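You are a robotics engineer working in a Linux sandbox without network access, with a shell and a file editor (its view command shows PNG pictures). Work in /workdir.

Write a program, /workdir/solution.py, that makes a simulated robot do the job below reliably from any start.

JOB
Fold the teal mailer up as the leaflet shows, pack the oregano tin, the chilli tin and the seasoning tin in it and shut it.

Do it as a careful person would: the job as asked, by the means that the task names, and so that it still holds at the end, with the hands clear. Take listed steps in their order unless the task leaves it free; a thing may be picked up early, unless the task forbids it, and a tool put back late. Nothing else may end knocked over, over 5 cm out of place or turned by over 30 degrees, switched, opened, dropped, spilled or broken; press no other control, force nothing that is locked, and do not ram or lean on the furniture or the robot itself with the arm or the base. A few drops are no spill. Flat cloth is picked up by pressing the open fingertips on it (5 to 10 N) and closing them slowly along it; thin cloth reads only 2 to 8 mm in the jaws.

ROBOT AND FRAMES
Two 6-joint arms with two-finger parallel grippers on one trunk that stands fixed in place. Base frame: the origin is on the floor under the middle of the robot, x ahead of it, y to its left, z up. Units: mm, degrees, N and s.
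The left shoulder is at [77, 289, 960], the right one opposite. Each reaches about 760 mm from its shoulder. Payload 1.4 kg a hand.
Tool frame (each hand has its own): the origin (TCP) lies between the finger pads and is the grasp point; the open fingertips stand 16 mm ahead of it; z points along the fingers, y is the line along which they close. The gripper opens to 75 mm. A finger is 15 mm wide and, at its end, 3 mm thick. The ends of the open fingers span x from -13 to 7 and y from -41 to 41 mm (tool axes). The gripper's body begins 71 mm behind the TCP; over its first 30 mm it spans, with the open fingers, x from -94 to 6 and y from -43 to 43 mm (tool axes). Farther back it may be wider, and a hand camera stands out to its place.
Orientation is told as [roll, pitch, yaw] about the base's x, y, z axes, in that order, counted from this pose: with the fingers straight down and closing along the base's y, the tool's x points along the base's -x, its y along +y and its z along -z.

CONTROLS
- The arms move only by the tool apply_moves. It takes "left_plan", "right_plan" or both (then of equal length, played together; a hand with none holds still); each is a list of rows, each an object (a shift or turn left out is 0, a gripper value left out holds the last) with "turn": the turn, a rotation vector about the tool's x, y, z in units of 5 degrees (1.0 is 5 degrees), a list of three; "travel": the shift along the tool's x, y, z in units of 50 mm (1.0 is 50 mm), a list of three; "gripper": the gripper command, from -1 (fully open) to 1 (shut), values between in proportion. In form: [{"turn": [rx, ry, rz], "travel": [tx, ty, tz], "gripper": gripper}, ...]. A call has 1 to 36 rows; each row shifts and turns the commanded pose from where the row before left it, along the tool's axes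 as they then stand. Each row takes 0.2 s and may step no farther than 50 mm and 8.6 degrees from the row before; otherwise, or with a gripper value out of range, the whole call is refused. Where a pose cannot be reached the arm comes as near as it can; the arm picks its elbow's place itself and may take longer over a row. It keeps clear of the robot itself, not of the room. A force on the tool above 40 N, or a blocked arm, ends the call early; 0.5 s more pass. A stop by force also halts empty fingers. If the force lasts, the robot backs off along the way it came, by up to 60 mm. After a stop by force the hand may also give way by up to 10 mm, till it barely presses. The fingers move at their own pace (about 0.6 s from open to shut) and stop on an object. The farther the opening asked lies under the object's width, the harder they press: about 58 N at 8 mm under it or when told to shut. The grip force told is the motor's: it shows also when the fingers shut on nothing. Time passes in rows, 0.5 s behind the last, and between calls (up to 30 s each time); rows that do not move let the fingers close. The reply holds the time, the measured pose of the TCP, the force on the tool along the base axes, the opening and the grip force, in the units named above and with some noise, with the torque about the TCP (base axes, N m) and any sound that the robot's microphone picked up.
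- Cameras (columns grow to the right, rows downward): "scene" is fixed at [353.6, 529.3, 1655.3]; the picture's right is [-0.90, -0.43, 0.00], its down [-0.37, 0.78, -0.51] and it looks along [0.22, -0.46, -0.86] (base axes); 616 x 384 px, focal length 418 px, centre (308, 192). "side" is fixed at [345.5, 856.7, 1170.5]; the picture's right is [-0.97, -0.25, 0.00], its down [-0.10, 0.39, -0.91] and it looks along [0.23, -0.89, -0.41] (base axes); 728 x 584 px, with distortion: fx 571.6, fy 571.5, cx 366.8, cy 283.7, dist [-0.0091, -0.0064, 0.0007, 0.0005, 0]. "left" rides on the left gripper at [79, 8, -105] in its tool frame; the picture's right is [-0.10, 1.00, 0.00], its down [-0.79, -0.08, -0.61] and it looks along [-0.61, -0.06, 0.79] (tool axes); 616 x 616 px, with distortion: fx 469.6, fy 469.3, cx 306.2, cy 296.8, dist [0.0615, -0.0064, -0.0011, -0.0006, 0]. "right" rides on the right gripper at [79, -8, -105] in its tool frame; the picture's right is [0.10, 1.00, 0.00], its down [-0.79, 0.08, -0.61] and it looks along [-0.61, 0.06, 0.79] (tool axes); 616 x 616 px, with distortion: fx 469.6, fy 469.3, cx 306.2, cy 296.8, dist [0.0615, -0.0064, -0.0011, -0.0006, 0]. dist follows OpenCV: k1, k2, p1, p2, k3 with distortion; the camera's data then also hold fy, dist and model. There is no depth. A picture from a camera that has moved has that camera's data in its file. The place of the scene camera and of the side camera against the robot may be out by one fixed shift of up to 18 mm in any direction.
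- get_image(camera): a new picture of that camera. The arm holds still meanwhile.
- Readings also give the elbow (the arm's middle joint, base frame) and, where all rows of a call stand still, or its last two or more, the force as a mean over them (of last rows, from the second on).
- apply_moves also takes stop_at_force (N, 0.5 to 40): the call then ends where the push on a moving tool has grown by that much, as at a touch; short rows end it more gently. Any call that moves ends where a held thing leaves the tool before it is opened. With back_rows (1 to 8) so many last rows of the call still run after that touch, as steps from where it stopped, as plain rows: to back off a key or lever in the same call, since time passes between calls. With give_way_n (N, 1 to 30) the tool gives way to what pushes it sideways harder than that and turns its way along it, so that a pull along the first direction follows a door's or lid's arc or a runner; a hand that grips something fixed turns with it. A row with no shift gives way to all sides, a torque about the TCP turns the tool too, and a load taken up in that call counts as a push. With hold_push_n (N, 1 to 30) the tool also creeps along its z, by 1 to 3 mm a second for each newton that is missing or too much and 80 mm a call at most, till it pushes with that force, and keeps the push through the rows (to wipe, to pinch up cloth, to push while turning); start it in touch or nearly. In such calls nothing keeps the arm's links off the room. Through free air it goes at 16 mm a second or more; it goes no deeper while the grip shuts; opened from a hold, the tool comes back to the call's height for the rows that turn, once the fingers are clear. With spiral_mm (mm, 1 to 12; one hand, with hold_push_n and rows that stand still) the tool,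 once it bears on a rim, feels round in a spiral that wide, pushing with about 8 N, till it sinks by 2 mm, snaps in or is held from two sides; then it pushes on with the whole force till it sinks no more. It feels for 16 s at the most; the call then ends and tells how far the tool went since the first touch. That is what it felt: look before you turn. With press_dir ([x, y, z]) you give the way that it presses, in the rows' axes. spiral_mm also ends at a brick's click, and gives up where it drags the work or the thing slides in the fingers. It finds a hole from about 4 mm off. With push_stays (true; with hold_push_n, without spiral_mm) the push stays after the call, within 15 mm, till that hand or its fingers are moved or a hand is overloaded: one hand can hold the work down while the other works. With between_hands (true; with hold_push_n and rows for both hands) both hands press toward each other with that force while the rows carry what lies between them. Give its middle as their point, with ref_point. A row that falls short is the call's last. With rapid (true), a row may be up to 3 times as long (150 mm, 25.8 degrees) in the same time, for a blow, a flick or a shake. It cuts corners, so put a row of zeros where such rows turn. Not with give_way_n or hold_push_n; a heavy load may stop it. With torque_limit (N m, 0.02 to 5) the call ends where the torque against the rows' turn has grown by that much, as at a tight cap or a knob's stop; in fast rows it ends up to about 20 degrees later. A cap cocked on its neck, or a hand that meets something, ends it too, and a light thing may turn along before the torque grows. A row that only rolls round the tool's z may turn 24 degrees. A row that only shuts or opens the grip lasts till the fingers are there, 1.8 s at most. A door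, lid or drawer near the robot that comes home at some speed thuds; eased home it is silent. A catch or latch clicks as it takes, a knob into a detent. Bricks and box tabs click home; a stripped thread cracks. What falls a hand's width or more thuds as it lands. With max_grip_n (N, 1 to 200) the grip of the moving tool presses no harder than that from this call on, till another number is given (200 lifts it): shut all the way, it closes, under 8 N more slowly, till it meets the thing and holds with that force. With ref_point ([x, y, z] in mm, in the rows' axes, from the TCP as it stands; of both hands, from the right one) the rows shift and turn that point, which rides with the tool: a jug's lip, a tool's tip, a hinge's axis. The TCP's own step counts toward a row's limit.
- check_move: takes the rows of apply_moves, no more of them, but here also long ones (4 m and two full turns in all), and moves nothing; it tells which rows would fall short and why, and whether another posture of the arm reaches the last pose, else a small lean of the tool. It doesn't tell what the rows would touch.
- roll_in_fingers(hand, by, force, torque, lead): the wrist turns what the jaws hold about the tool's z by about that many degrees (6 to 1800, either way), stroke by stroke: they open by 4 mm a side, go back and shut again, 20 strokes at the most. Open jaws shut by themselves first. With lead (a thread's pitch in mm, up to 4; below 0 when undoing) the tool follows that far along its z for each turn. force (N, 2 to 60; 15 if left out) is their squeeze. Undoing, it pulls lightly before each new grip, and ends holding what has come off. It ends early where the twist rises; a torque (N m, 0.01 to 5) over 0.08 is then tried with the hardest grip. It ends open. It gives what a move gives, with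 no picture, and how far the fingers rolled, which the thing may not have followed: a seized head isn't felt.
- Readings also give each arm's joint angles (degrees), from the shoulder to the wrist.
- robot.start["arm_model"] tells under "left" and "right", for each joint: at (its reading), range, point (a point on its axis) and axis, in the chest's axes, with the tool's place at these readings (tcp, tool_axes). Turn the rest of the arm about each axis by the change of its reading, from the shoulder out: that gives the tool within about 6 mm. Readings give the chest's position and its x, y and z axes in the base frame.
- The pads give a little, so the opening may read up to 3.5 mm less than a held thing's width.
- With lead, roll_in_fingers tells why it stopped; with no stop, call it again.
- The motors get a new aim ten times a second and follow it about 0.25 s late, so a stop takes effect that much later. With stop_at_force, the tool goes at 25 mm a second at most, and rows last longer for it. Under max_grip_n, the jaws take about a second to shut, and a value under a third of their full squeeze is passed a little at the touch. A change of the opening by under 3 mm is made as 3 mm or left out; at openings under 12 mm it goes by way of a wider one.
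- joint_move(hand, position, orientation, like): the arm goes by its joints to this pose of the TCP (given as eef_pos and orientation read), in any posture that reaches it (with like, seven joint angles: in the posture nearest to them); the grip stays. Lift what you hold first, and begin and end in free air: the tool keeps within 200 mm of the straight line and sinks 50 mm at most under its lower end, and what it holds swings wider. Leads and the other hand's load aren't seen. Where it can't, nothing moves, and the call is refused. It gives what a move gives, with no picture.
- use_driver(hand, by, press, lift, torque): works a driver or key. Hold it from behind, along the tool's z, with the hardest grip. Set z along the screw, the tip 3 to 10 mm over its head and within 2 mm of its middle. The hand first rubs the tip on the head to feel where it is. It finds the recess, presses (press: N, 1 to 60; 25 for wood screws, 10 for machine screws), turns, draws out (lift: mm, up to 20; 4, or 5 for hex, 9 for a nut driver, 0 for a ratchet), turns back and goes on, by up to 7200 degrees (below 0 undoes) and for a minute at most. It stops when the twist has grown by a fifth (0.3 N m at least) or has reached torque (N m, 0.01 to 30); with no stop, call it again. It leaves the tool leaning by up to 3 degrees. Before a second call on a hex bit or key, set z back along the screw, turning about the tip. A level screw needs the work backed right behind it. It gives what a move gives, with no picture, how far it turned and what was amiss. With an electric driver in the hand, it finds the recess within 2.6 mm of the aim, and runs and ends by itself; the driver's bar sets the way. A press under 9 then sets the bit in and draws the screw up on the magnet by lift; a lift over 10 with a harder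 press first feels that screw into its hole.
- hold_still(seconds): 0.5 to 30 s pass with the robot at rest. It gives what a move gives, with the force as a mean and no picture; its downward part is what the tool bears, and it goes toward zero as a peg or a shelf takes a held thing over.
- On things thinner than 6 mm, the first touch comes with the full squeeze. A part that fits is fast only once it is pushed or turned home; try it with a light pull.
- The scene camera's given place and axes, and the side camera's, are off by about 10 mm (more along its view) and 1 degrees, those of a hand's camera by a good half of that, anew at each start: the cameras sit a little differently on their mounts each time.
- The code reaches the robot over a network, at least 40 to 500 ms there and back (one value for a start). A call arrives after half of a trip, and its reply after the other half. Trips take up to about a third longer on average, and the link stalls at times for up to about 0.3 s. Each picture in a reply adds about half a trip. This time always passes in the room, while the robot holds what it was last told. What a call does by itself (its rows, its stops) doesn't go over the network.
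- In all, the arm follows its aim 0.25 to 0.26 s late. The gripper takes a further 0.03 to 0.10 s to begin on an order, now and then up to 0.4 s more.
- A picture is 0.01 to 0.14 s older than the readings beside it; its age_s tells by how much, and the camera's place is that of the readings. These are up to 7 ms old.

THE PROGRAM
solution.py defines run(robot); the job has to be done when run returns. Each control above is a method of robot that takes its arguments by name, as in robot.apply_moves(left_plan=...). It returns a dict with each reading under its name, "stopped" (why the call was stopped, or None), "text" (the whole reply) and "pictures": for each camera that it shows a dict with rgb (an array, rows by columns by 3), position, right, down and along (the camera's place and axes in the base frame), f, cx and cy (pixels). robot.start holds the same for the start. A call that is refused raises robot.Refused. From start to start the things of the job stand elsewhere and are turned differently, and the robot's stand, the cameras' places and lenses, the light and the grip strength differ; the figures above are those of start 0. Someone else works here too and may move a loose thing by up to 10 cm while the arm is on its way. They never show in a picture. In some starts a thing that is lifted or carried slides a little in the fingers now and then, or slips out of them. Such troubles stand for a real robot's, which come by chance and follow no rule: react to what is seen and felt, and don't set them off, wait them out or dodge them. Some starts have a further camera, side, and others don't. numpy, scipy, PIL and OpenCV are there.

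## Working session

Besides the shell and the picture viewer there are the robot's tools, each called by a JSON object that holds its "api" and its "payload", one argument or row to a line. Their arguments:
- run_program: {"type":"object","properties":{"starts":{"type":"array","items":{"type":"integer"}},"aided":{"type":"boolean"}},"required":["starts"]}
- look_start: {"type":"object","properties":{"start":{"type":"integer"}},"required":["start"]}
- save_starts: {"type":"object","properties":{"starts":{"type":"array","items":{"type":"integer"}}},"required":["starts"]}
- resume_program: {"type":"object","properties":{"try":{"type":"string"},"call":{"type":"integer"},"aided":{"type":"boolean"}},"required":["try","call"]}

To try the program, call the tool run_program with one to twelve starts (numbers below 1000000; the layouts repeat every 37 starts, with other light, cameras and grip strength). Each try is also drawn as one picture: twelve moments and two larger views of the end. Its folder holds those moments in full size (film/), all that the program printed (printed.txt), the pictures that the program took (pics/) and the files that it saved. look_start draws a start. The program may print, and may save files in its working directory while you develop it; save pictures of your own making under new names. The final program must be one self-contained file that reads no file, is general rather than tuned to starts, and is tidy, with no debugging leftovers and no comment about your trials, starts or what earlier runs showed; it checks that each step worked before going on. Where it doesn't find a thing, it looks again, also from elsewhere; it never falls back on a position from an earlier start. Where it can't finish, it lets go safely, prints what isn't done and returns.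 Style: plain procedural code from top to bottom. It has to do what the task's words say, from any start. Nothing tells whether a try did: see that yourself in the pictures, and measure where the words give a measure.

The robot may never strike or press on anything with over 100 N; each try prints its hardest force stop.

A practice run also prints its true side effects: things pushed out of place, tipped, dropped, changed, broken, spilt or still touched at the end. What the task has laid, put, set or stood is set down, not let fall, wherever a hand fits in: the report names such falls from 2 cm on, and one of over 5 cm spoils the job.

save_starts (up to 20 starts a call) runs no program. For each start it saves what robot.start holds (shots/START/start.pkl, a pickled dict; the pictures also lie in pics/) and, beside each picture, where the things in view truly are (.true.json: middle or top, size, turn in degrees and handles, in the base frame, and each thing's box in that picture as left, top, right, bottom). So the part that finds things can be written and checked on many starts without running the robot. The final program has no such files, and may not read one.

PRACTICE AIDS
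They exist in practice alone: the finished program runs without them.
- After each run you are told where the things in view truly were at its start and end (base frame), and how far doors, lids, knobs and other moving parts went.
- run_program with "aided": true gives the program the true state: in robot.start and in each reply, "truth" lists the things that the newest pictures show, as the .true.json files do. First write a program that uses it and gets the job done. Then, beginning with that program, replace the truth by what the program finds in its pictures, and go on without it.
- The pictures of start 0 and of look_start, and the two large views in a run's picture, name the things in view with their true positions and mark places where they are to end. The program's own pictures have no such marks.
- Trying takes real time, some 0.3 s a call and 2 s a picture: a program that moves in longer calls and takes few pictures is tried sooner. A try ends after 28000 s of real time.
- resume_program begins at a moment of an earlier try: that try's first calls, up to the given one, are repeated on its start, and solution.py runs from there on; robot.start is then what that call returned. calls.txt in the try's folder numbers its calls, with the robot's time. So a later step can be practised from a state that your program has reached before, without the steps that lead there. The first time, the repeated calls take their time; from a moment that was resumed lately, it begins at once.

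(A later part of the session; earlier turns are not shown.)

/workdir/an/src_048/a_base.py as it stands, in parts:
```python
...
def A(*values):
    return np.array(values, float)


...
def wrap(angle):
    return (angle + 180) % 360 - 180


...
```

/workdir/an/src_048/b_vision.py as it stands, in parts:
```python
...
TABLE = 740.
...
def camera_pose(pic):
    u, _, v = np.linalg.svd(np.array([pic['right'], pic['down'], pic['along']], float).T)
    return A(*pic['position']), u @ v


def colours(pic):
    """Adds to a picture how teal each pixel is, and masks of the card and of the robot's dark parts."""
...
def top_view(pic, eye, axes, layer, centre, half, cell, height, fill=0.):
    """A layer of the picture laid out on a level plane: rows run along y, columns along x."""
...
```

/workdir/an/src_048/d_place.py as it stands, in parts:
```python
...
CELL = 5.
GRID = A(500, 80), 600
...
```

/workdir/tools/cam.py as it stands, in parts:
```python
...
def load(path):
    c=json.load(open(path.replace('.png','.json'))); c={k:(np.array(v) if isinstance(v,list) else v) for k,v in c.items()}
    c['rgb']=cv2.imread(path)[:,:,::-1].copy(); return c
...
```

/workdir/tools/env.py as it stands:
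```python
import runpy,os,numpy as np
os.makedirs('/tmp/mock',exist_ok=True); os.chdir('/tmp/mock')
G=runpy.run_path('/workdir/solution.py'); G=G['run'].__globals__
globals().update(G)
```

View /workdir/start0/pics/000_scene.png

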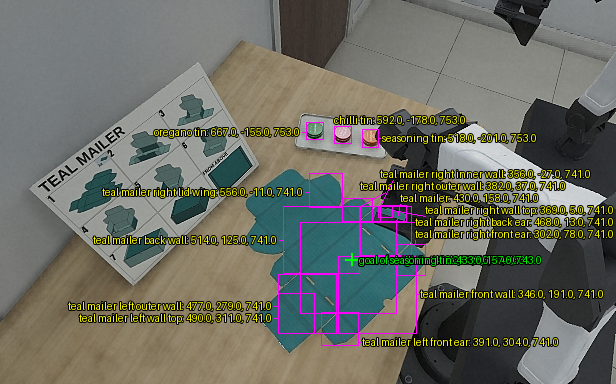

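```bash
cd /workdir; ls exp an tools view | head -120; cat tools/mock.py
```

```text
an:
a1.py
a1.txt
a2.py
a3.py
a4.py
a5.py
lay.py
layouts.pkl
poses.pkl
src_048

exp:
dbg.py
e1.py
e10.py
e11.py
e12.py
e13.py
e14.py
e15.py
e16.py
e17.py
e18.py
e19.py
e2.py
e20.py
e21.py
e22.py
e23.py
e24.py
e25.py
e26.py
e27.py
e28.py
e29.py
e3.py
e4.py
e5.py
e6.py
e7.py
e8.py
e9.py
lib0.py
lib1.py
vis.py

tools:
cam.py
clear.py
env.py
last.sh
lg.sh
lg2.sh
mk.sh
mock.py
sheet.py
sides.py
tops.py

view:
a.png
b.png
"""usage: mock.py START  -- runs solution.py against a kinematic stand-in (no physics) to catch crashes"""
import sys,os,pickle,runpy,copy,numpy as np,cv2
os.makedirs('/tmp/mock',exist_ok=True); os.chdir('/tmp/mock')
G=runpy.run_path('/workdir/solution.py'); G=G['run'].__globals__
s=int(sys.argv[1]); st=pickle.load(open(f'/workdir/shots/{s}/start.pkl','rb')); T=pickle.load(open('/workdir/an/layouts.pkl','rb'))[s]
from scipy.spatial.transform import Rotation as Rot
def body(p,R):
    P=p+G['HAND_POINTS']@R.T; return np.maximum(P[:,0]-168,800-P[:,2]).min()/2
class Robot:
    class Refused(Exception): pass
    def __init__(self):
        self.start=st; self.pose={h:G['reading'](h,st) for h in G['HANDS']}; self.t=0; self.w={h:75. for h in self.pose}; self.n=0
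        self.mount={h:(R.T@(G['camera_pose'](st['pictures'][h])[0]-p),R.T@G['camera_pose'](st['pictures'][h])[1]) for h,(p,R) in self.pose.items()}
        self.place=np.array([*T['teal mailer']['centre'][:2],T['teal mailer']['yaw']]); self.angles={}
    def reply(self,text=''):
        r={'stopped':None,'text':text,'time':self.t,'pictures':{}}
        for h,(p,R) in self.pose.items():
            r[h+'_eef_pos']=p.tolist(); r[h+'_orientation']=Rot.from_matrix(R@np.diag([-1.,1,-1])).as_euler('xyz',degrees=True).tolist()
            r[h+'_force']=[0,0,0]; r[h+'_width']=self.w[h]; r[h+'_grasp_force']=0
        return r
    def apply_moves(self,left_plan=None,right_plan=None,**k):
        self.n+=1
        for h,plan in (('left',left_plan),('right',right_plan)):
            if not plan: continue
            assert 1<=len(plan)<=36; p,R=self.pose[h]; worst=(99,)
            for i,row in enumerate(plan):
                t=np.array(row.get('travel',[0,0,0]))*50; v=np.array(row.get('turn',[0,0,0]))*5
                assert np.linalg.norm(t)<=50 and np.linalg.norm(v)<=8.6,(t,v)
                p=p+R@t; R=R@G['turn'](v); worst=min(worst,(round(float(min(G['inverse'](h,p,R)[1],body(p,R))),1),i,G['inverse'](h,p,R)[0].round().tolist(),p.round().tolist()))
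                if 'gripper' in row: self.w[h]=(1-row['gripper'])*37.5
            if worst[0]<2: print('call',self.n,h,'margin',worst)
            self.pose[h]=(p,R)
        self.t+=.2*len(left_plan or right_plan)+.5
        return self.reply()
    def hold_still(self,seconds): self.t+=seconds; return self.reply()
    def get_image(self,camera):
        self.n+=1; pic={k:v for k,v in st['pictures'][camera].items()}
        if camera in self.pose:
            p,R=self.pose[camera]; ax=R@self.mount[camera][1]; pic.update(position=p+R@self.mount[camera][0],right=ax[:,0],down=ax[:,1],along=ax[:,2])
        eye,ax=G['camera_pose'](pic); im=np.full(pic['rgb'].shape,(215,185,140),np.uint8)
        place,angles=(G['S']['place'],G['S']['angles']) if G['DBG'].get('follow') else (self.place,self.angles)
        o,F=G['mailer_frame'](place)
        for n,(R,t) in G['panel_poses'](angles).items():
            O=np.array(G['PANELS'][n][3],float); O=np.concatenate([np.linspace(a,b,8,endpoint=False) for a,b in zip(O,np.roll(O,-1,0))])
            C=((np.c_[O,np.full(len(O),1.45)]@R.T+t)@F.T+o-eye)@ax; C=C[C[:,2]>20]
            if len(C)>2: cv2.fillPoly(im,[np.int32(np.clip(G['pixels'](pic,C),-3000,3000)*16)],(70,180,185),cv2.LINE_AA,4)
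        pic['rgb']=im; return {'pictures':{camera:pic},'text':'','stopped':None}
import collections; G['DBG']['T']=collections.defaultdict(lambda: {'now':0,'n':0})
if 'prise' in G:
    _p=G['prise']
    def prise(hand,name,edge,normal,camera,bends,*a,**k):
        b=G['braced']
        def once(*a,**k): b(*a,**k); G['S']['angles'].update({n:.35*v for n,v in bends.items()})
        G['braced']=once; _p(hand,name,edge,normal,camera,bends,*a,**k); G['braced']=b
    G['prise']=prise
if 'tip_back' in G:
    _t=G['tip_back']
    def tip_back(*a):
        l=G['look']; G['look']=lambda *a,**k: (l(*a,**k),G['S']['angles'].update(floor=10))[0]; out=_t(*a); G['look']=l; return out
    G['tip_back']=tip_back
r=Robot(); G['run'](r); print('sim time',r.t,'calls',r.n)
```

```bash
cd /workdir && cat tools/sheet.py; python3 - <<'E'
import pickle,numpy as np
L=pickle.load(open('an/layouts.pkl','rb'))
print(L[12].keys())
print(L[12]['oregano tin'])
for s in range(37):
    T=L[s]; n=[k for k in T if 'mailer' not in k]
    t=[np.array(T[k]['centre'][:2]) if k in T else None for k in ('oregano tin','chilli tin','seasoning tin')]
    print(s,[None if x is None else x.round().astype(int).tolist() for x in t],[ (k,np.round(T[k]['centre']).astype(int).tolist(),round(T[k]['yaw'])) for k in n if 'tray' in k], np.round(T['teal mailer']['centre'][:2]), round(T['teal mailer']['yaw']))
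E
```

```text
import sys, cv2, numpy as np
def sheet(files, out, cols=4, w=480, labels=None):
    ims=[]
    for i,f in enumerate(files):
        im=cv2.imread(f) if isinstance(f,str) else f
        h=int(im.shape[0]*w/im.shape[1]); im=cv2.resize(im,(w,h),interpolation=cv2.INTER_AREA if w<im.shape[1] else cv2.INTER_CUBIC)
        lab=labels[i] if labels else (f[-28:] if isinstance(f,str) else str(i))
        cv2.putText(im,lab,(4,14),0,0.45,(0,0,0),3);cv2.putText(im,lab,(4,14),0,0.45,(0,255,255),1)
        ims.append(im)
    H=max(i.shape[0] for i in ims)
    rows=(len(ims)+cols-1)//cols
    S=np.zeros((rows*H,cols*w,3),np.uint8)
    for i,im in enumerate(ims):
        S[(i//cols)*H:(i//cols)*H+im.shape[0],(i%cols)*w:(i%cols+1)*w]=im
    cv2.imwrite(out,S)
if __name__=='__main__':
    sheet(sys.argv[4:],sys.argv[1],int(sys.argv[2]),int(sys.argv[3]))
dict_keys(['teal mailer', 'oregano tin', 'teal mailer inside', 'chilli tin', 'seasoning tin', 'teal mailer front wall', 'teal mailer left front ear', 'teal mailer left outer wall', 'teal mailer right front ear', 'teal mailer left wall top', 'narrow packing tray', 'teal mailer right outer wall', 'teal mailer back wall', 'teal mailer left inner wall', 'teal mailer left back ear', 'teal mailer right wall top'])
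{'name': 'oregano tin', 'centre': [316.0, -319.0, 753.0], 'size': [47.0, 47.0, 18.0], 'yaw': -66.0, 'tilt': 0, 'foot_top_z': [744.0, 762.0]}
0 [[667, -155], [592, -178], [518, -201]] [] [430. 158.] -112
1 [[398, -200], [358, -267], [318, -334]] [('narrow packing tray', [358, -267, 745], 149)] [365.  45.] -31
2 [[476, -320], [533, -267], [590, -213]] [('narrow packing tray', [533, -267, 745], -47)] [377. 174.] -46
3 [[435, -172], [506, -138], [576, -105]] [] [309. 145.] -46
4 [[463, -213], [535, -185], [608, -156]] [('narrow packing tray', [535, -185, 745], -68)] [411. 109.] -91
5 [[541, -93], [591, -152], [641, -212]] [] [403. 215.] -89
6 [[701, -291], [637, -247], [572, -203]] [] [449.  67.] -105
7 [[489, -176], [412, -164], [335, -151]] [('narrow packing tray', [412, -164, 745], 81)] [470. 219.] -95
8 [[660, -55], [635, -129], [610, -203]] [] [437. 240.] -65
9 [[599, -138], [522, -126], [445, -115]] [] [419. 217.] -64
10 [[500, -63], [423, -77], [347, -92]] [] [346. 259.] -97
11 [[526, -163], [577, -221], [629, -280]] [] [380. 200.] -69
12 [[316, -319], [390, -296], [465, -273]] [('narrow packing tray', [390, -296, 745], -73)] [379.  58.] -66
13 [[421, -212], [498, -203], [576, -194]] [] [402. 106.] -124
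14 [[510, -122], [557, -184], [603, -247]] [] [417. 237.] -113
15 [[488, -137], [477, -214], [466, -291]] [('narrow packing tray', [477, -214, 745], 172)] [436. 163.] -67
16 [[505, -140], [581, -156], [658, -171]] [] [404. 169.] -121
17 [[514, -235], [541, -162], [569, -89]] [] [335. 258.] -79
18 [[537, -136], [464, -108], [392, -80]] [] [355. 300.] -74
19 [[396, -201], [453, -254], [511, -306]] [('narrow packing tray', [453, -254, 745], -133)] [375.  60.] -120
20 [[566, -230], [525, -164], [485, -97]] [] [327. 234.] -112
21 [[305, -105], [377, -135], [449, -165]] [('narrow packing tray', [377, -135, 745], -112)] [364. 181.] -133
22 [[740, -209], [676, -253], [612, -298]] [] [459.  67.] -123
23 [[502, -242], [490, -319], [477, -396]] [('narrow packing tray', [490, -319, 745], 171)] [388. 127.] 172
24 [[675, -78], [600, -101], [525, -123]] [] [409. 164.] -90
25 [[590, -89], [567, -164], [544, -238]] [] [407. 233.] -32
26 [[255, -168], [327, -140], [400, -112]] [('narrow packing tray', [327, -140, 745], -69)] [325. 221.] -110
27 [[495, -263], [421, -288], [347, -313]] [('narrow packing tray', [421, -288, 745], 109)] [304.  -9.] -100
28 [[575, -215], [567, -138], [559, -60]] [] [436. 248.] -77
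29 [[579, -22], [513, -64], [447, -106]] [] [460. 338.] -52
30 [[338, -179], [413, -159], [489, -139]] [('narrow packing tray', [413, -159, 745], -75)] [459. 200.] -61
31 [[374, -300], [443, -262], [511, -225]] [('narrow packing tray', [443, -262, 745], -61)] [333. 223.] -105
32 [[530, -89], [558, -162], [585, -235]] [] [476. 210.] -94
33 [[619, -107], [635, -184], [650, -260]] [] [398. 148.] -82
34 [[444, -50], [481, -118], [518, -187]] [] [375. 304.] -106
35 [[360, -117], [423, -163], [486, -209]] [('narrow packing tray', [423, -163, 745], -126)] [360. 177.] -49
36 [[586, -144], [539, -206], [492, -268]] [] [449. 128.] -55
```

```bash
cd /workdir && python3 - <<'E'
import pickle,numpy as np,cv2,json,glob
tiles=[]
for s in range(37):
    st=pickle.load(open(f'shots/{s}/start.pkl','rb'))
    for c in ('right',):
        f=glob.glob(f'shots/{s}/pics/*{c}.true.json')
        T=json.load(open(f[0])); T=T if isinstance(T,list) else T.get('things',T)
        for t in T:
            if 'tin' in t['name']:
                l,u,r,b=t['box']; cx,cy=int((l+r)/2),int((u+b)/2)
                im=cv2.copyMakeBorder(st['pictures'][c]['rgb'][:,:,::-1].copy(),60,60,60,60,0)
                tile=im[cy:cy+120,cx:cx+120].copy(); cv2.putText(tile,f"{s}{t['name'][:2]}",(2,12),0,.4,(0,0,255),1); tiles.append(tile)
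print(len(tiles))
tiles=tiles[:60]
while len(tiles)%10: tiles.append(0*tiles[0])
cv2.imwrite('view/a.png',np.vstack([np.hstack(tiles[i:i+10]) for i in range(0,len(tiles),10)]))
E
```

```text
Traceback (most recent call last):
  File "<stdin>", line 10, in <module>
KeyError: 'box'
```

```bash
cd /workdir && python3 - <<'E'
import pickle,numpy as np,cv2,json,glob
T=json.load(open(glob.glob('shots/12/pics/*right.true.json')[0])); print(str(T)[:600])
E
```

```text
{'time_s': 0.0, 'things': [{'name': 'teal mailer', 'centre': [379.0, 58.0, 741.0], 'size': [196.0, 118.0, 3.0], 'yaw': -66.0, 'tilt': 0, 'foot_top_z': [740.0, 743.0], 'box': [519, 114, 631, 273]}, {'name': 'oregano tin', 'centre': [316.0, -319.0, 753.0], 'size': [47.0, 47.0, 18.0], 'yaw': -66.0, 'tilt': 0, 'foot_top_z': [744.0, 762.0], 'box': [127, 17, 206, 102]}, {'name': 'teal mailer inside', 'top': [383.0, 60.0, 743.0], 'size': [152.0, 91.0], 'yaw': -66.0}, {'name': 'chilli tin', 'centre': [390.0, -296.0, 753.0], 'size': [47.0, 47.0, 18.0], 'yaw': -83.0, 'tilt': 0, 'foot_top_z': [744.0, 762
```

```bash
cd /workdir && python3 - <<'E'
import pickle,numpy as np,cv2,json,glob
tiles=[]
for c,h,z in (('right',60,1),('scene',30,2)):
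  tiles=[]
  for s in range(37):
    st=pickle.load(open(f'shots/{s}/start.pkl','rb'))
    f=glob.glob(f'shots/{s}/pics/*{c}.true.json')
    for t in json.load(open(f[0]))['things']:
        if 'tin' in t['name'] and 'box' in t and (c=='right' or 'chilli' in t['name']):
            l,u,r,b=t['box']; cx,cy=int((l+r)/2),int((u+b)/2); H=60
            im=cv2.copyMakeBorder(st['pictures'][c]['rgb'][:,:,::-1].copy(),H,H,H,H,0)
            tile=im[cy:cy+2*H,cx:cx+2*H].copy(); cv2.putText(tile,f"{s}{t['name'][:2]}",(2,12),0,.4,(0,0,255),1); tiles.append(tile)
  print(len(tiles))
  tiles=tiles[:50]
  while len(tiles)%10: tiles.append(0*tiles[0])
  cv2.imwrite('view/a.png' if c=='right' else 'view/b.png',np.vstack([np.hstack(tiles[i:i+10]) for i in range(0,len(tiles),10)]))
E
```

```text
Traceback (most recent call last):
  File "<stdin>", line 12, in <module>
cv2.error: OpenCV(4.12.0) :-1: error: (-5:Bad argument) in function 'putText'
> Overload resolution failed:
>  - Layout of the output array img is incompatible with cv::Mat
>  - Expected Ptr<cv::UMat> for argument 'img'
```

View /workdir/view/a.png

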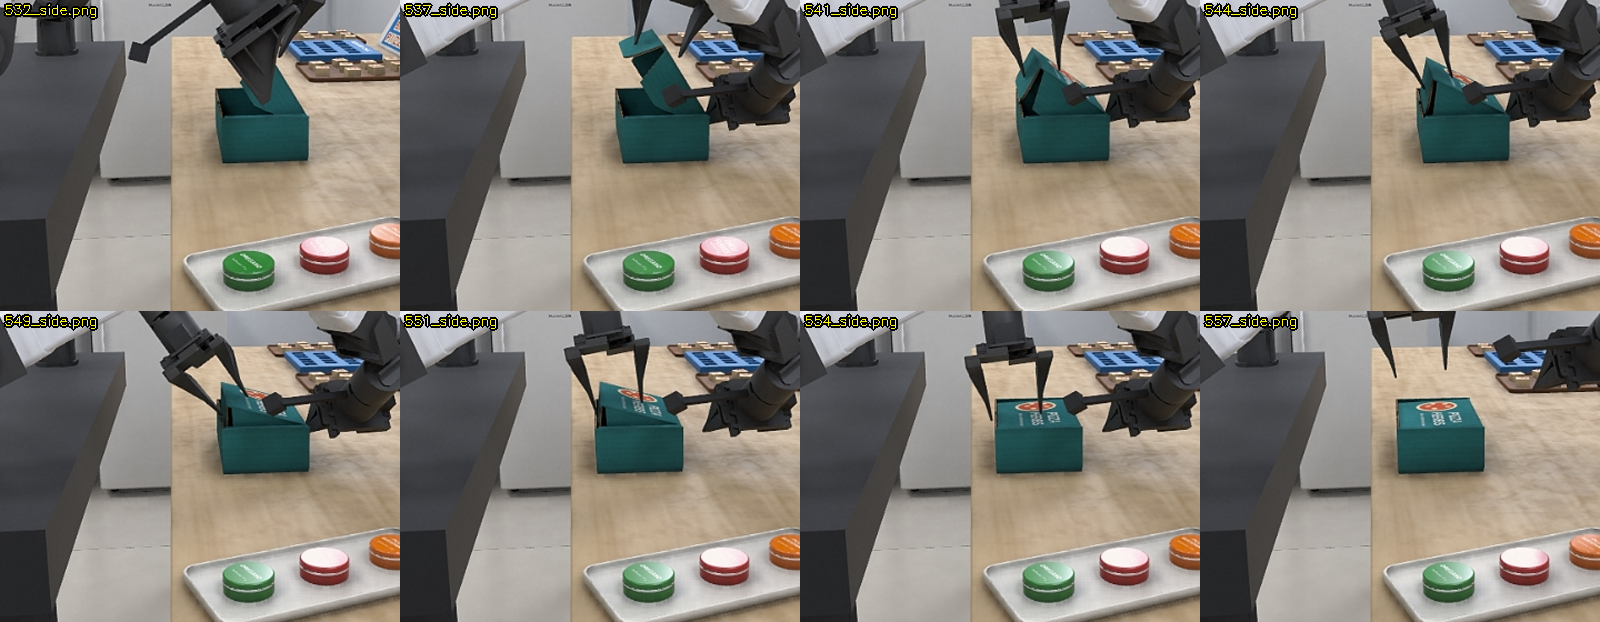

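View /workdir/view/b.png

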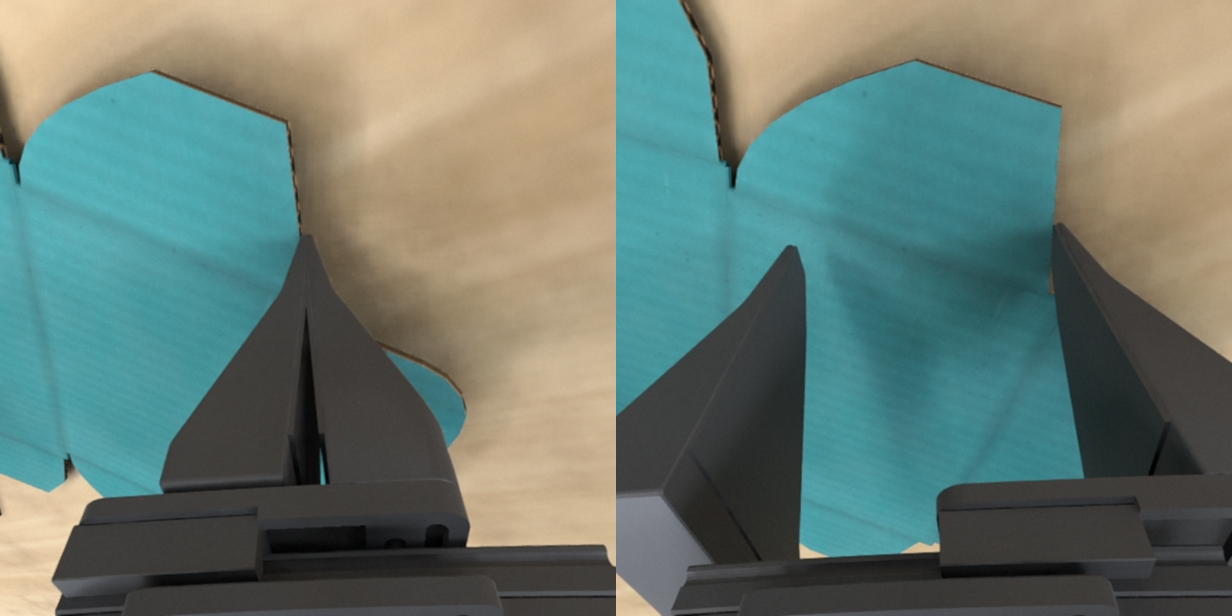

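```bash
cd /workdir && python3 - <<'E'
import pickle,numpy as np,cv2,json,glob
for c in ('right','scene'):
  tiles=[]
  for s in range(37):
    st=pickle.load(open(f'shots/{s}/start.pkl','rb'))
    f=glob.glob(f'shots/{s}/pics/*{c}.true.json')
    for t in json.load(open(f[0]))['things']:
        if 'tin' in t['name'] and 'box' in t and (c=='right' or 'chilli' in t['name']):
            l,u,r,b=t['box']; h,w=st['pictures'][c]['rgb'].shape[:2]; cx,cy=int(np.clip((l+r)/2,0,w-1)),int(np.clip((u+b)/2,0,h-1)); H=60
            im=cv2.copyMakeBorder(np.ascontiguousarray(st['pictures'][c]['rgb'][:,:,::-1]),H,H,H,H,0)
            tile=np.ascontiguousarray(im[cy:cy+2*H,cx:cx+2*H]); cv2.putText(tile,f"{s}{t['name'][:2]}",(2,12),0,.4,(0,0,255),1); tiles.append(tile)
  print(len(tiles))
  tiles=tiles[:40]
  while len(tiles)%10: tiles.append(0*tiles[0])
  cv2.imwrite('view/a.png' if c=='right' else 'view/b.png',np.vstack([np.hstack(tiles[i:i+10]) for i in range(0,len(tiles),10)]))
a,b=cv2.imread('view/a.png'),cv2.imread('view/b.png'); cv2.imwrite('view/a.png',np.vstack([a,b]))
E
```

```text
80
36
```

View /workdir/view/a.png

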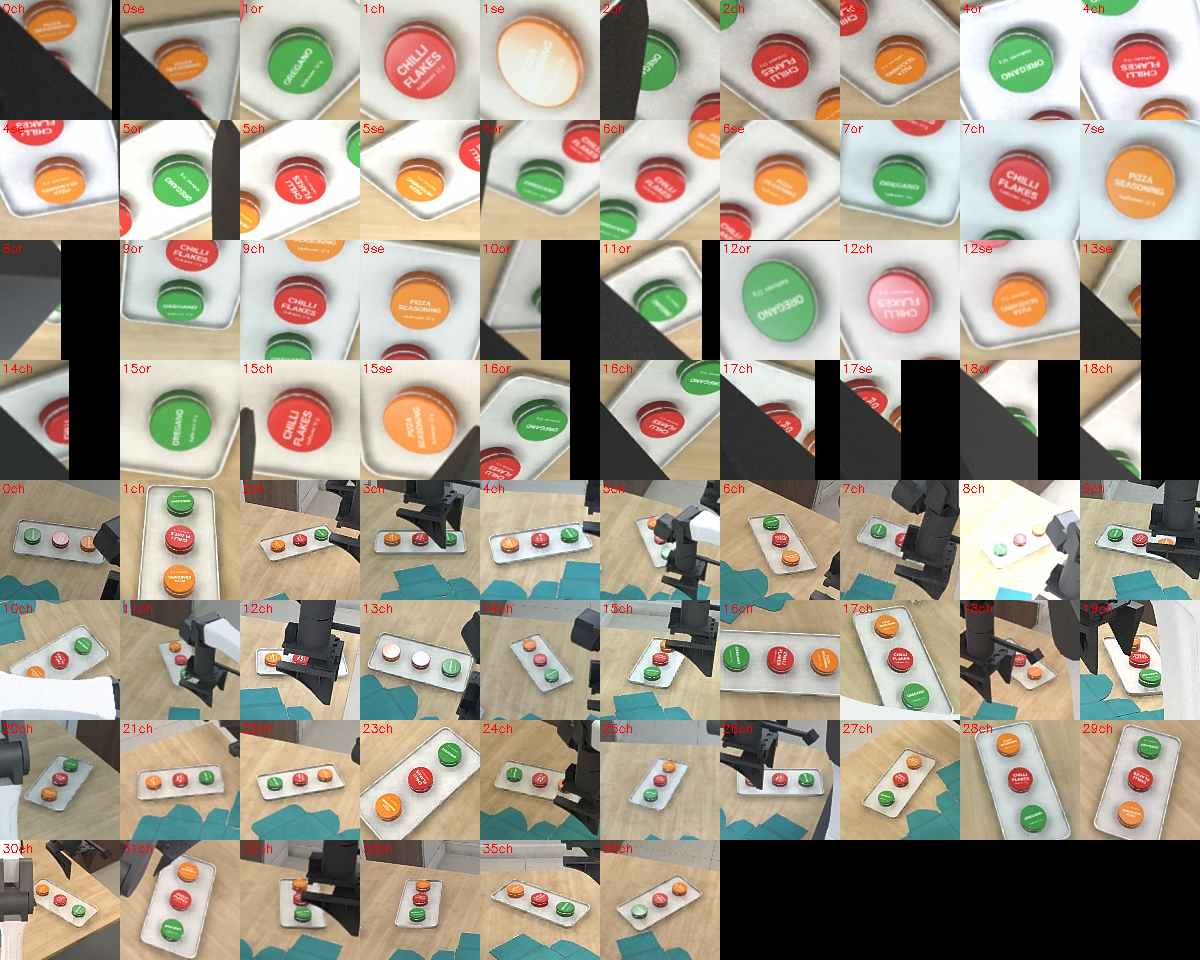

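```bash
cd /workdir && cat > an/t1.py <<'E'
exec(open('/workdir/tools/env.py').read())
import pickle,glob,json
L=pickle.load(open('/workdir/an/layouts.pkl','rb'))
TINS={'oregano tin':125.,'chilli tin':356.,'seasoning tin':27.}
def tin_layer(pic,name):
    hue,sat,val=np.moveaxis(cv2.cvtColor(cv2.GaussianBlur(np.float32(pic['rgb']),(0,0),.8),cv2.COLOR_RGB2HSV),-1,0)
    span={'oregano tin':32,'chilli tin':15,'seasoning tin':13}[name]
    return np.clip((span+4-abs(wrap(hue-TINS[name])))/6,0,1)*np.clip(sat/(.75 if name=='seasoning tin' else .4),0,1)*np.clip((val-25)/25,0,1)
def match_tin(view,name,centre,reach):
    pic,eye,axes,_=view; layer=tin_layer(pic,name)
    for cell,half,band in ((3.,reach,None),(1.,14,5)):
        steps=np.arange(-48,48.1,cell); x,y=np.meshgrid(steps,steps)
        smear=9*(centre-eye[:2])/(eye[2]-TABLE-12)*(band is not None)
        t=np.clip((x*smear[0]+y*smear[1])/(smear@smear+1e-6),-1,1)
        out=np.hypot(x-t*smear[0],y-t*smear[1])-(23.5 if band else 26)
        inside=(out<0)&(out>-(band or 14)); ring=(out>0)&(out<(band or 12))
        ev=top_view(pic,eye,axes,layer,centre,half+48,cell,TABLE+12)
        score=cv2.matchTemplate(ev,np.float32(inside/inside.sum()-ring/ring.sum()),cv2.TM_CCORR)
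        r,c=np.unravel_index(score.argmax(),score.shape); centre=centre+A(c,r)*cell-half
    return centre,score.max()
for s in range(37):
    st=pickle.load(open(f'/workdir/shots/{s}/start.pkl','rb')); out=[]
    for c in ('right','scene'):
        pic=dict(st['pictures'][c]); view=(pic,*camera_pose(pic),None); P=[]
        for n in TINS:
            p,sc=match_tin(view,n,A(500,-150),330); e=p-L[s][n]['centre'][:2]; P.append(p)
            out.append('%.2f/%3.0f'%(sc,np.linalg.norm(e)))
        out.append('(%3.0f %3.0f)'%(np.linalg.norm(P[0]-P[1]),np.linalg.norm(P[2]-P[1])))
    print(s,*out)
E
python3 an/t1.py
```

```text
0 0.01/138 0.19/ 17 0.60/ 15 ( 59  78) 0.35/ 16 0.40/ 18 0.29/ 19 ( 78  77)
1 0.59/ 21 0.69/ 17 0.30/ 14 ( 74  77) 0.64/  4 0.75/  4 0.54/  4 ( 78  78)
2 0.39/ 28 0.50/ 34 0.39/ 58 ( 84 100) 0.42/ 23 0.56/ 21 0.34/ 22 ( 79  79)
3 0.03/341 0.00/333 0.05/153 ( 72 265) 0.20/  9 0.49/  9 0.35/ 10 ( 78  79)
4 0.70/ 12 0.78/ 17 0.59/ 20 ( 79  80) 0.50/ 64 0.54/ 65 0.33/ 66 ( 82  82)
5 0.68/ 13 0.77/ 13 0.53/ 17 ( 77  75) 0.11/ 35 0.23/ 38 0.20/ 41 ( 80  87)
6 0.46/ 54 0.56/ 41 0.54/ 31 ( 91  88) 0.54/ 23 0.66/ 20 0.33/ 19 ( 80  80)
7 0.74/  8 0.76/  8 0.61/  8 ( 79  78) 0.33/ 20 0.29/ 21 0.09/106 ( 77 171)
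8 0.06/ 44 0.01/134 0.12/155 (164 148) 0.19/ 36 0.23/ 39 0.10/ 39 ( 74  78)
9 0.42/ 31 0.54/ 24 0.54/ 20 ( 70  72) 0.45/ 52 0.54/ 53 0.19/ 54 ( 81  81)
10 0.08/ 66 0.01/437 0.11/252 (420 283) 0.40/ 22 0.61/ 22 0.28/ 19 ( 78  80)
11 0.44/ 35 0.01/210 0.10/187 (298 272) 0.16/ 15 0.36/ 16 0.24/ 17 ( 78  80)
12 0.69/ 13 0.67/ 16 0.61/ 18 ( 80  80) 0.02/230 0.41/ 20 0.28/ 30 (177  78)
13 0.02/419 0.00/208 0.18/ 38 (330 167) 0.33/ 36 0.21/ 34 0.18/ 33 ( 80  80)
14 0.03/407 0.38/ 29 0.05/318 (377 322) 0.37/  3 0.38/  4 0.25/  7 ( 79  81)
15 0.73/  4 0.80/  1 0.55/  4 ( 80  80) 0.42/ 30 0.56/ 32 0.20/ 32 ( 80  78)
16 0.55/ 13 0.71/ 12 0.08/396 ( 76 330) 0.56/ 12 0.74/ 12 0.54/ 13 ( 79  78)
17 0.03/249 0.29/ 49 0.13/ 64 (274  69) 0.52/ 18 0.71/ 20 0.54/ 20 ( 80  77)
18 0.19/ 10 0.03/192 0.12/243 (112 381) 0.06/381 0.46/ 26 0.25/ 24 (413  79)
19 0.64/ 25 0.65/ 29 0.49/ 33 ( 84  84) 0.52/ 14 0.65/ 14 0.11/221 ( 79 155)
20 0.03/374 0.31/ 41 0.26/ 41 (346  78) 0.44/ 22 0.47/ 24 0.33/ 23 ( 79  77)
21 0.69/ 14 0.77/ 12 0.57/ 10 ( 76  77) 0.42/ 26 0.58/ 25 0.29/ 26 ( 79  79)
22 0.60/ 12 0.76/  9 0.19/ 24 ( 80  63) 0.37/ 43 0.55/ 44 0.26/ 45 ( 78  77)
23 0.47/ 38 0.50/ 32 0.51/ 31 ( 73  74) 0.59/ 13 0.76/ 13 0.55/ 11 ( 80  79)
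24 0.01/354 0.40/ 49 0.44/ 44 (335  74) 0.54/ 70 0.56/ 67 0.13/ 67 ( 80  79)
25 0.09/ 51 0.03/200 0.08/101 (222 121) 0.37/ 38 0.44/ 42 0.26/ 38 ( 75  81)
26 0.01/507 0.71/ 14 0.65/ 16 (455  79) 0.38/ 32 0.47/ 32 0.11/ 32 ( 78  78)
27 0.33/ 29 0.79/ 28 0.57/ 27 ( 79  79) 0.52/ 39 0.59/ 41 0.28/ 43 ( 80  80)
28 0.01/285 0.00/190 0.11/169 (370 285) 0.64/  8 0.70/ 10 0.54/ 10 ( 79  79)
29 0.01/453 0.08/ 23 0.32/ 30 (400  60) 0.53/ 15 0.65/ 16 0.46/ 17 ( 78  77)
30 0.61/  9 0.77/ 10 0.68/ 12 ( 77  76) 0.31/ 32 0.51/ 33 0.27/ 33 ( 81  79)
31 0.40/ 16 0.64/ 21 0.59/ 29 ( 83  85) 0.57/ 41 0.62/ 42 0.38/ 42 ( 78  78)
32 0.18/ 44 0.02/279 0.11/141 (336 385) 0.38/ 11 0.37/ 15 0.25/ 16 ( 80  77)
33 0.40/ 42 0.59/ 36 0.38/ 35 ( 76  74) 0.47/ 37 0.54/ 38 0.30/ 39 ( 79  75)
34 0.00/314 0.02/ 53 0.35/ 13 (218  43) 0.04/  7 0.02/ 42 0.29/ 34 (115  69)
35 0.69/  4 0.79/  6 0.65/  9 ( 78  77) 0.53/ 47 0.59/ 46 0.32/ 46 ( 81  81)
36 0.01/ 85 0.00/106 0.12/105 (121 204) 0.23/  5 0.55/  3 0.27/  0 ( 77  76)
```

```bash
cd /workdir && cat > an/t2.py <<'E'
exec(open('/workdir/tools/env.py').read())
import pickle,glob,json,sys
L=pickle.load(open('/workdir/an/layouts.pkl','rb'))
def bare(view):
    pic,eye,axes,_=view; colours(pic)
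    rgb=cv2.GaussianBlur(np.float32(pic['rgb']),(0,0),1.5)+1
    tint=np.log(rgb[...,::2]/rgb[...,1:2])
    take=lambda layer,fill=0.: top_view(pic,eye,axes,layer,*GRID,CELL,TABLE,fill)
    return take(tint),take(pic['card']),take(pic['robot']),take(np.ones(rgb.shape[:2]))
tiles=[]
n=int(2*GRID[1]/CELL)+1; x,y=np.meshgrid(GRID[0][0]-GRID[1]+CELL*np.arange(n),GRID[0][1]-GRID[1]+CELL*np.arange(n))
for s in map(int,sys.argv[1:]):
    st=pickle.load(open(f'/workdir/shots/{s}/start.pkl','rb')); m=L[s]['teal mailer']['centre']
    for c in ('left','scene'):
        pic=dict(st['pictures'][c]); view=(pic,*camera_pose(pic),None)
        tint,card,robot,seen=bare(view)
        ok=(seen>.99)&(card<.01)&(robot<.01)
        near=ok&(x>360)&(x<620)&(abs(y-m[1])<330)
        wood=np.median(tint[near],0)
        d=np.linalg.norm(tint-wood,axis=-1)/np.linalg.norm(wood)
        im=np.uint8(top_view(pic,*view[1:3],pic['rgb'][...,::-1],*GRID,CELL,TABLE))
        im[ok&(d>.45)]=im[ok&(d>.45)]*.6+A(0,0,100)
        im=np.ascontiguousarray(im[::-1,:200]); cv2.putText(im,'%d %s %.2f %.2f'%(s,c[0],*wood),(2,12),0,.4,(0,255,255),1); tiles.append(im)
while len(tiles)%8: tiles.append(0*tiles[0])
cv2.imwrite('/workdir/view/a.png',np.vstack([np.hstack(tiles[i:i+8]) for i in range(0,len(tiles),8)]))
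E
python3 an/t2.py 0 1 2 3 4 5 6 7 8 9 10 11 12 13 14 15
```

```text
(no output)
```

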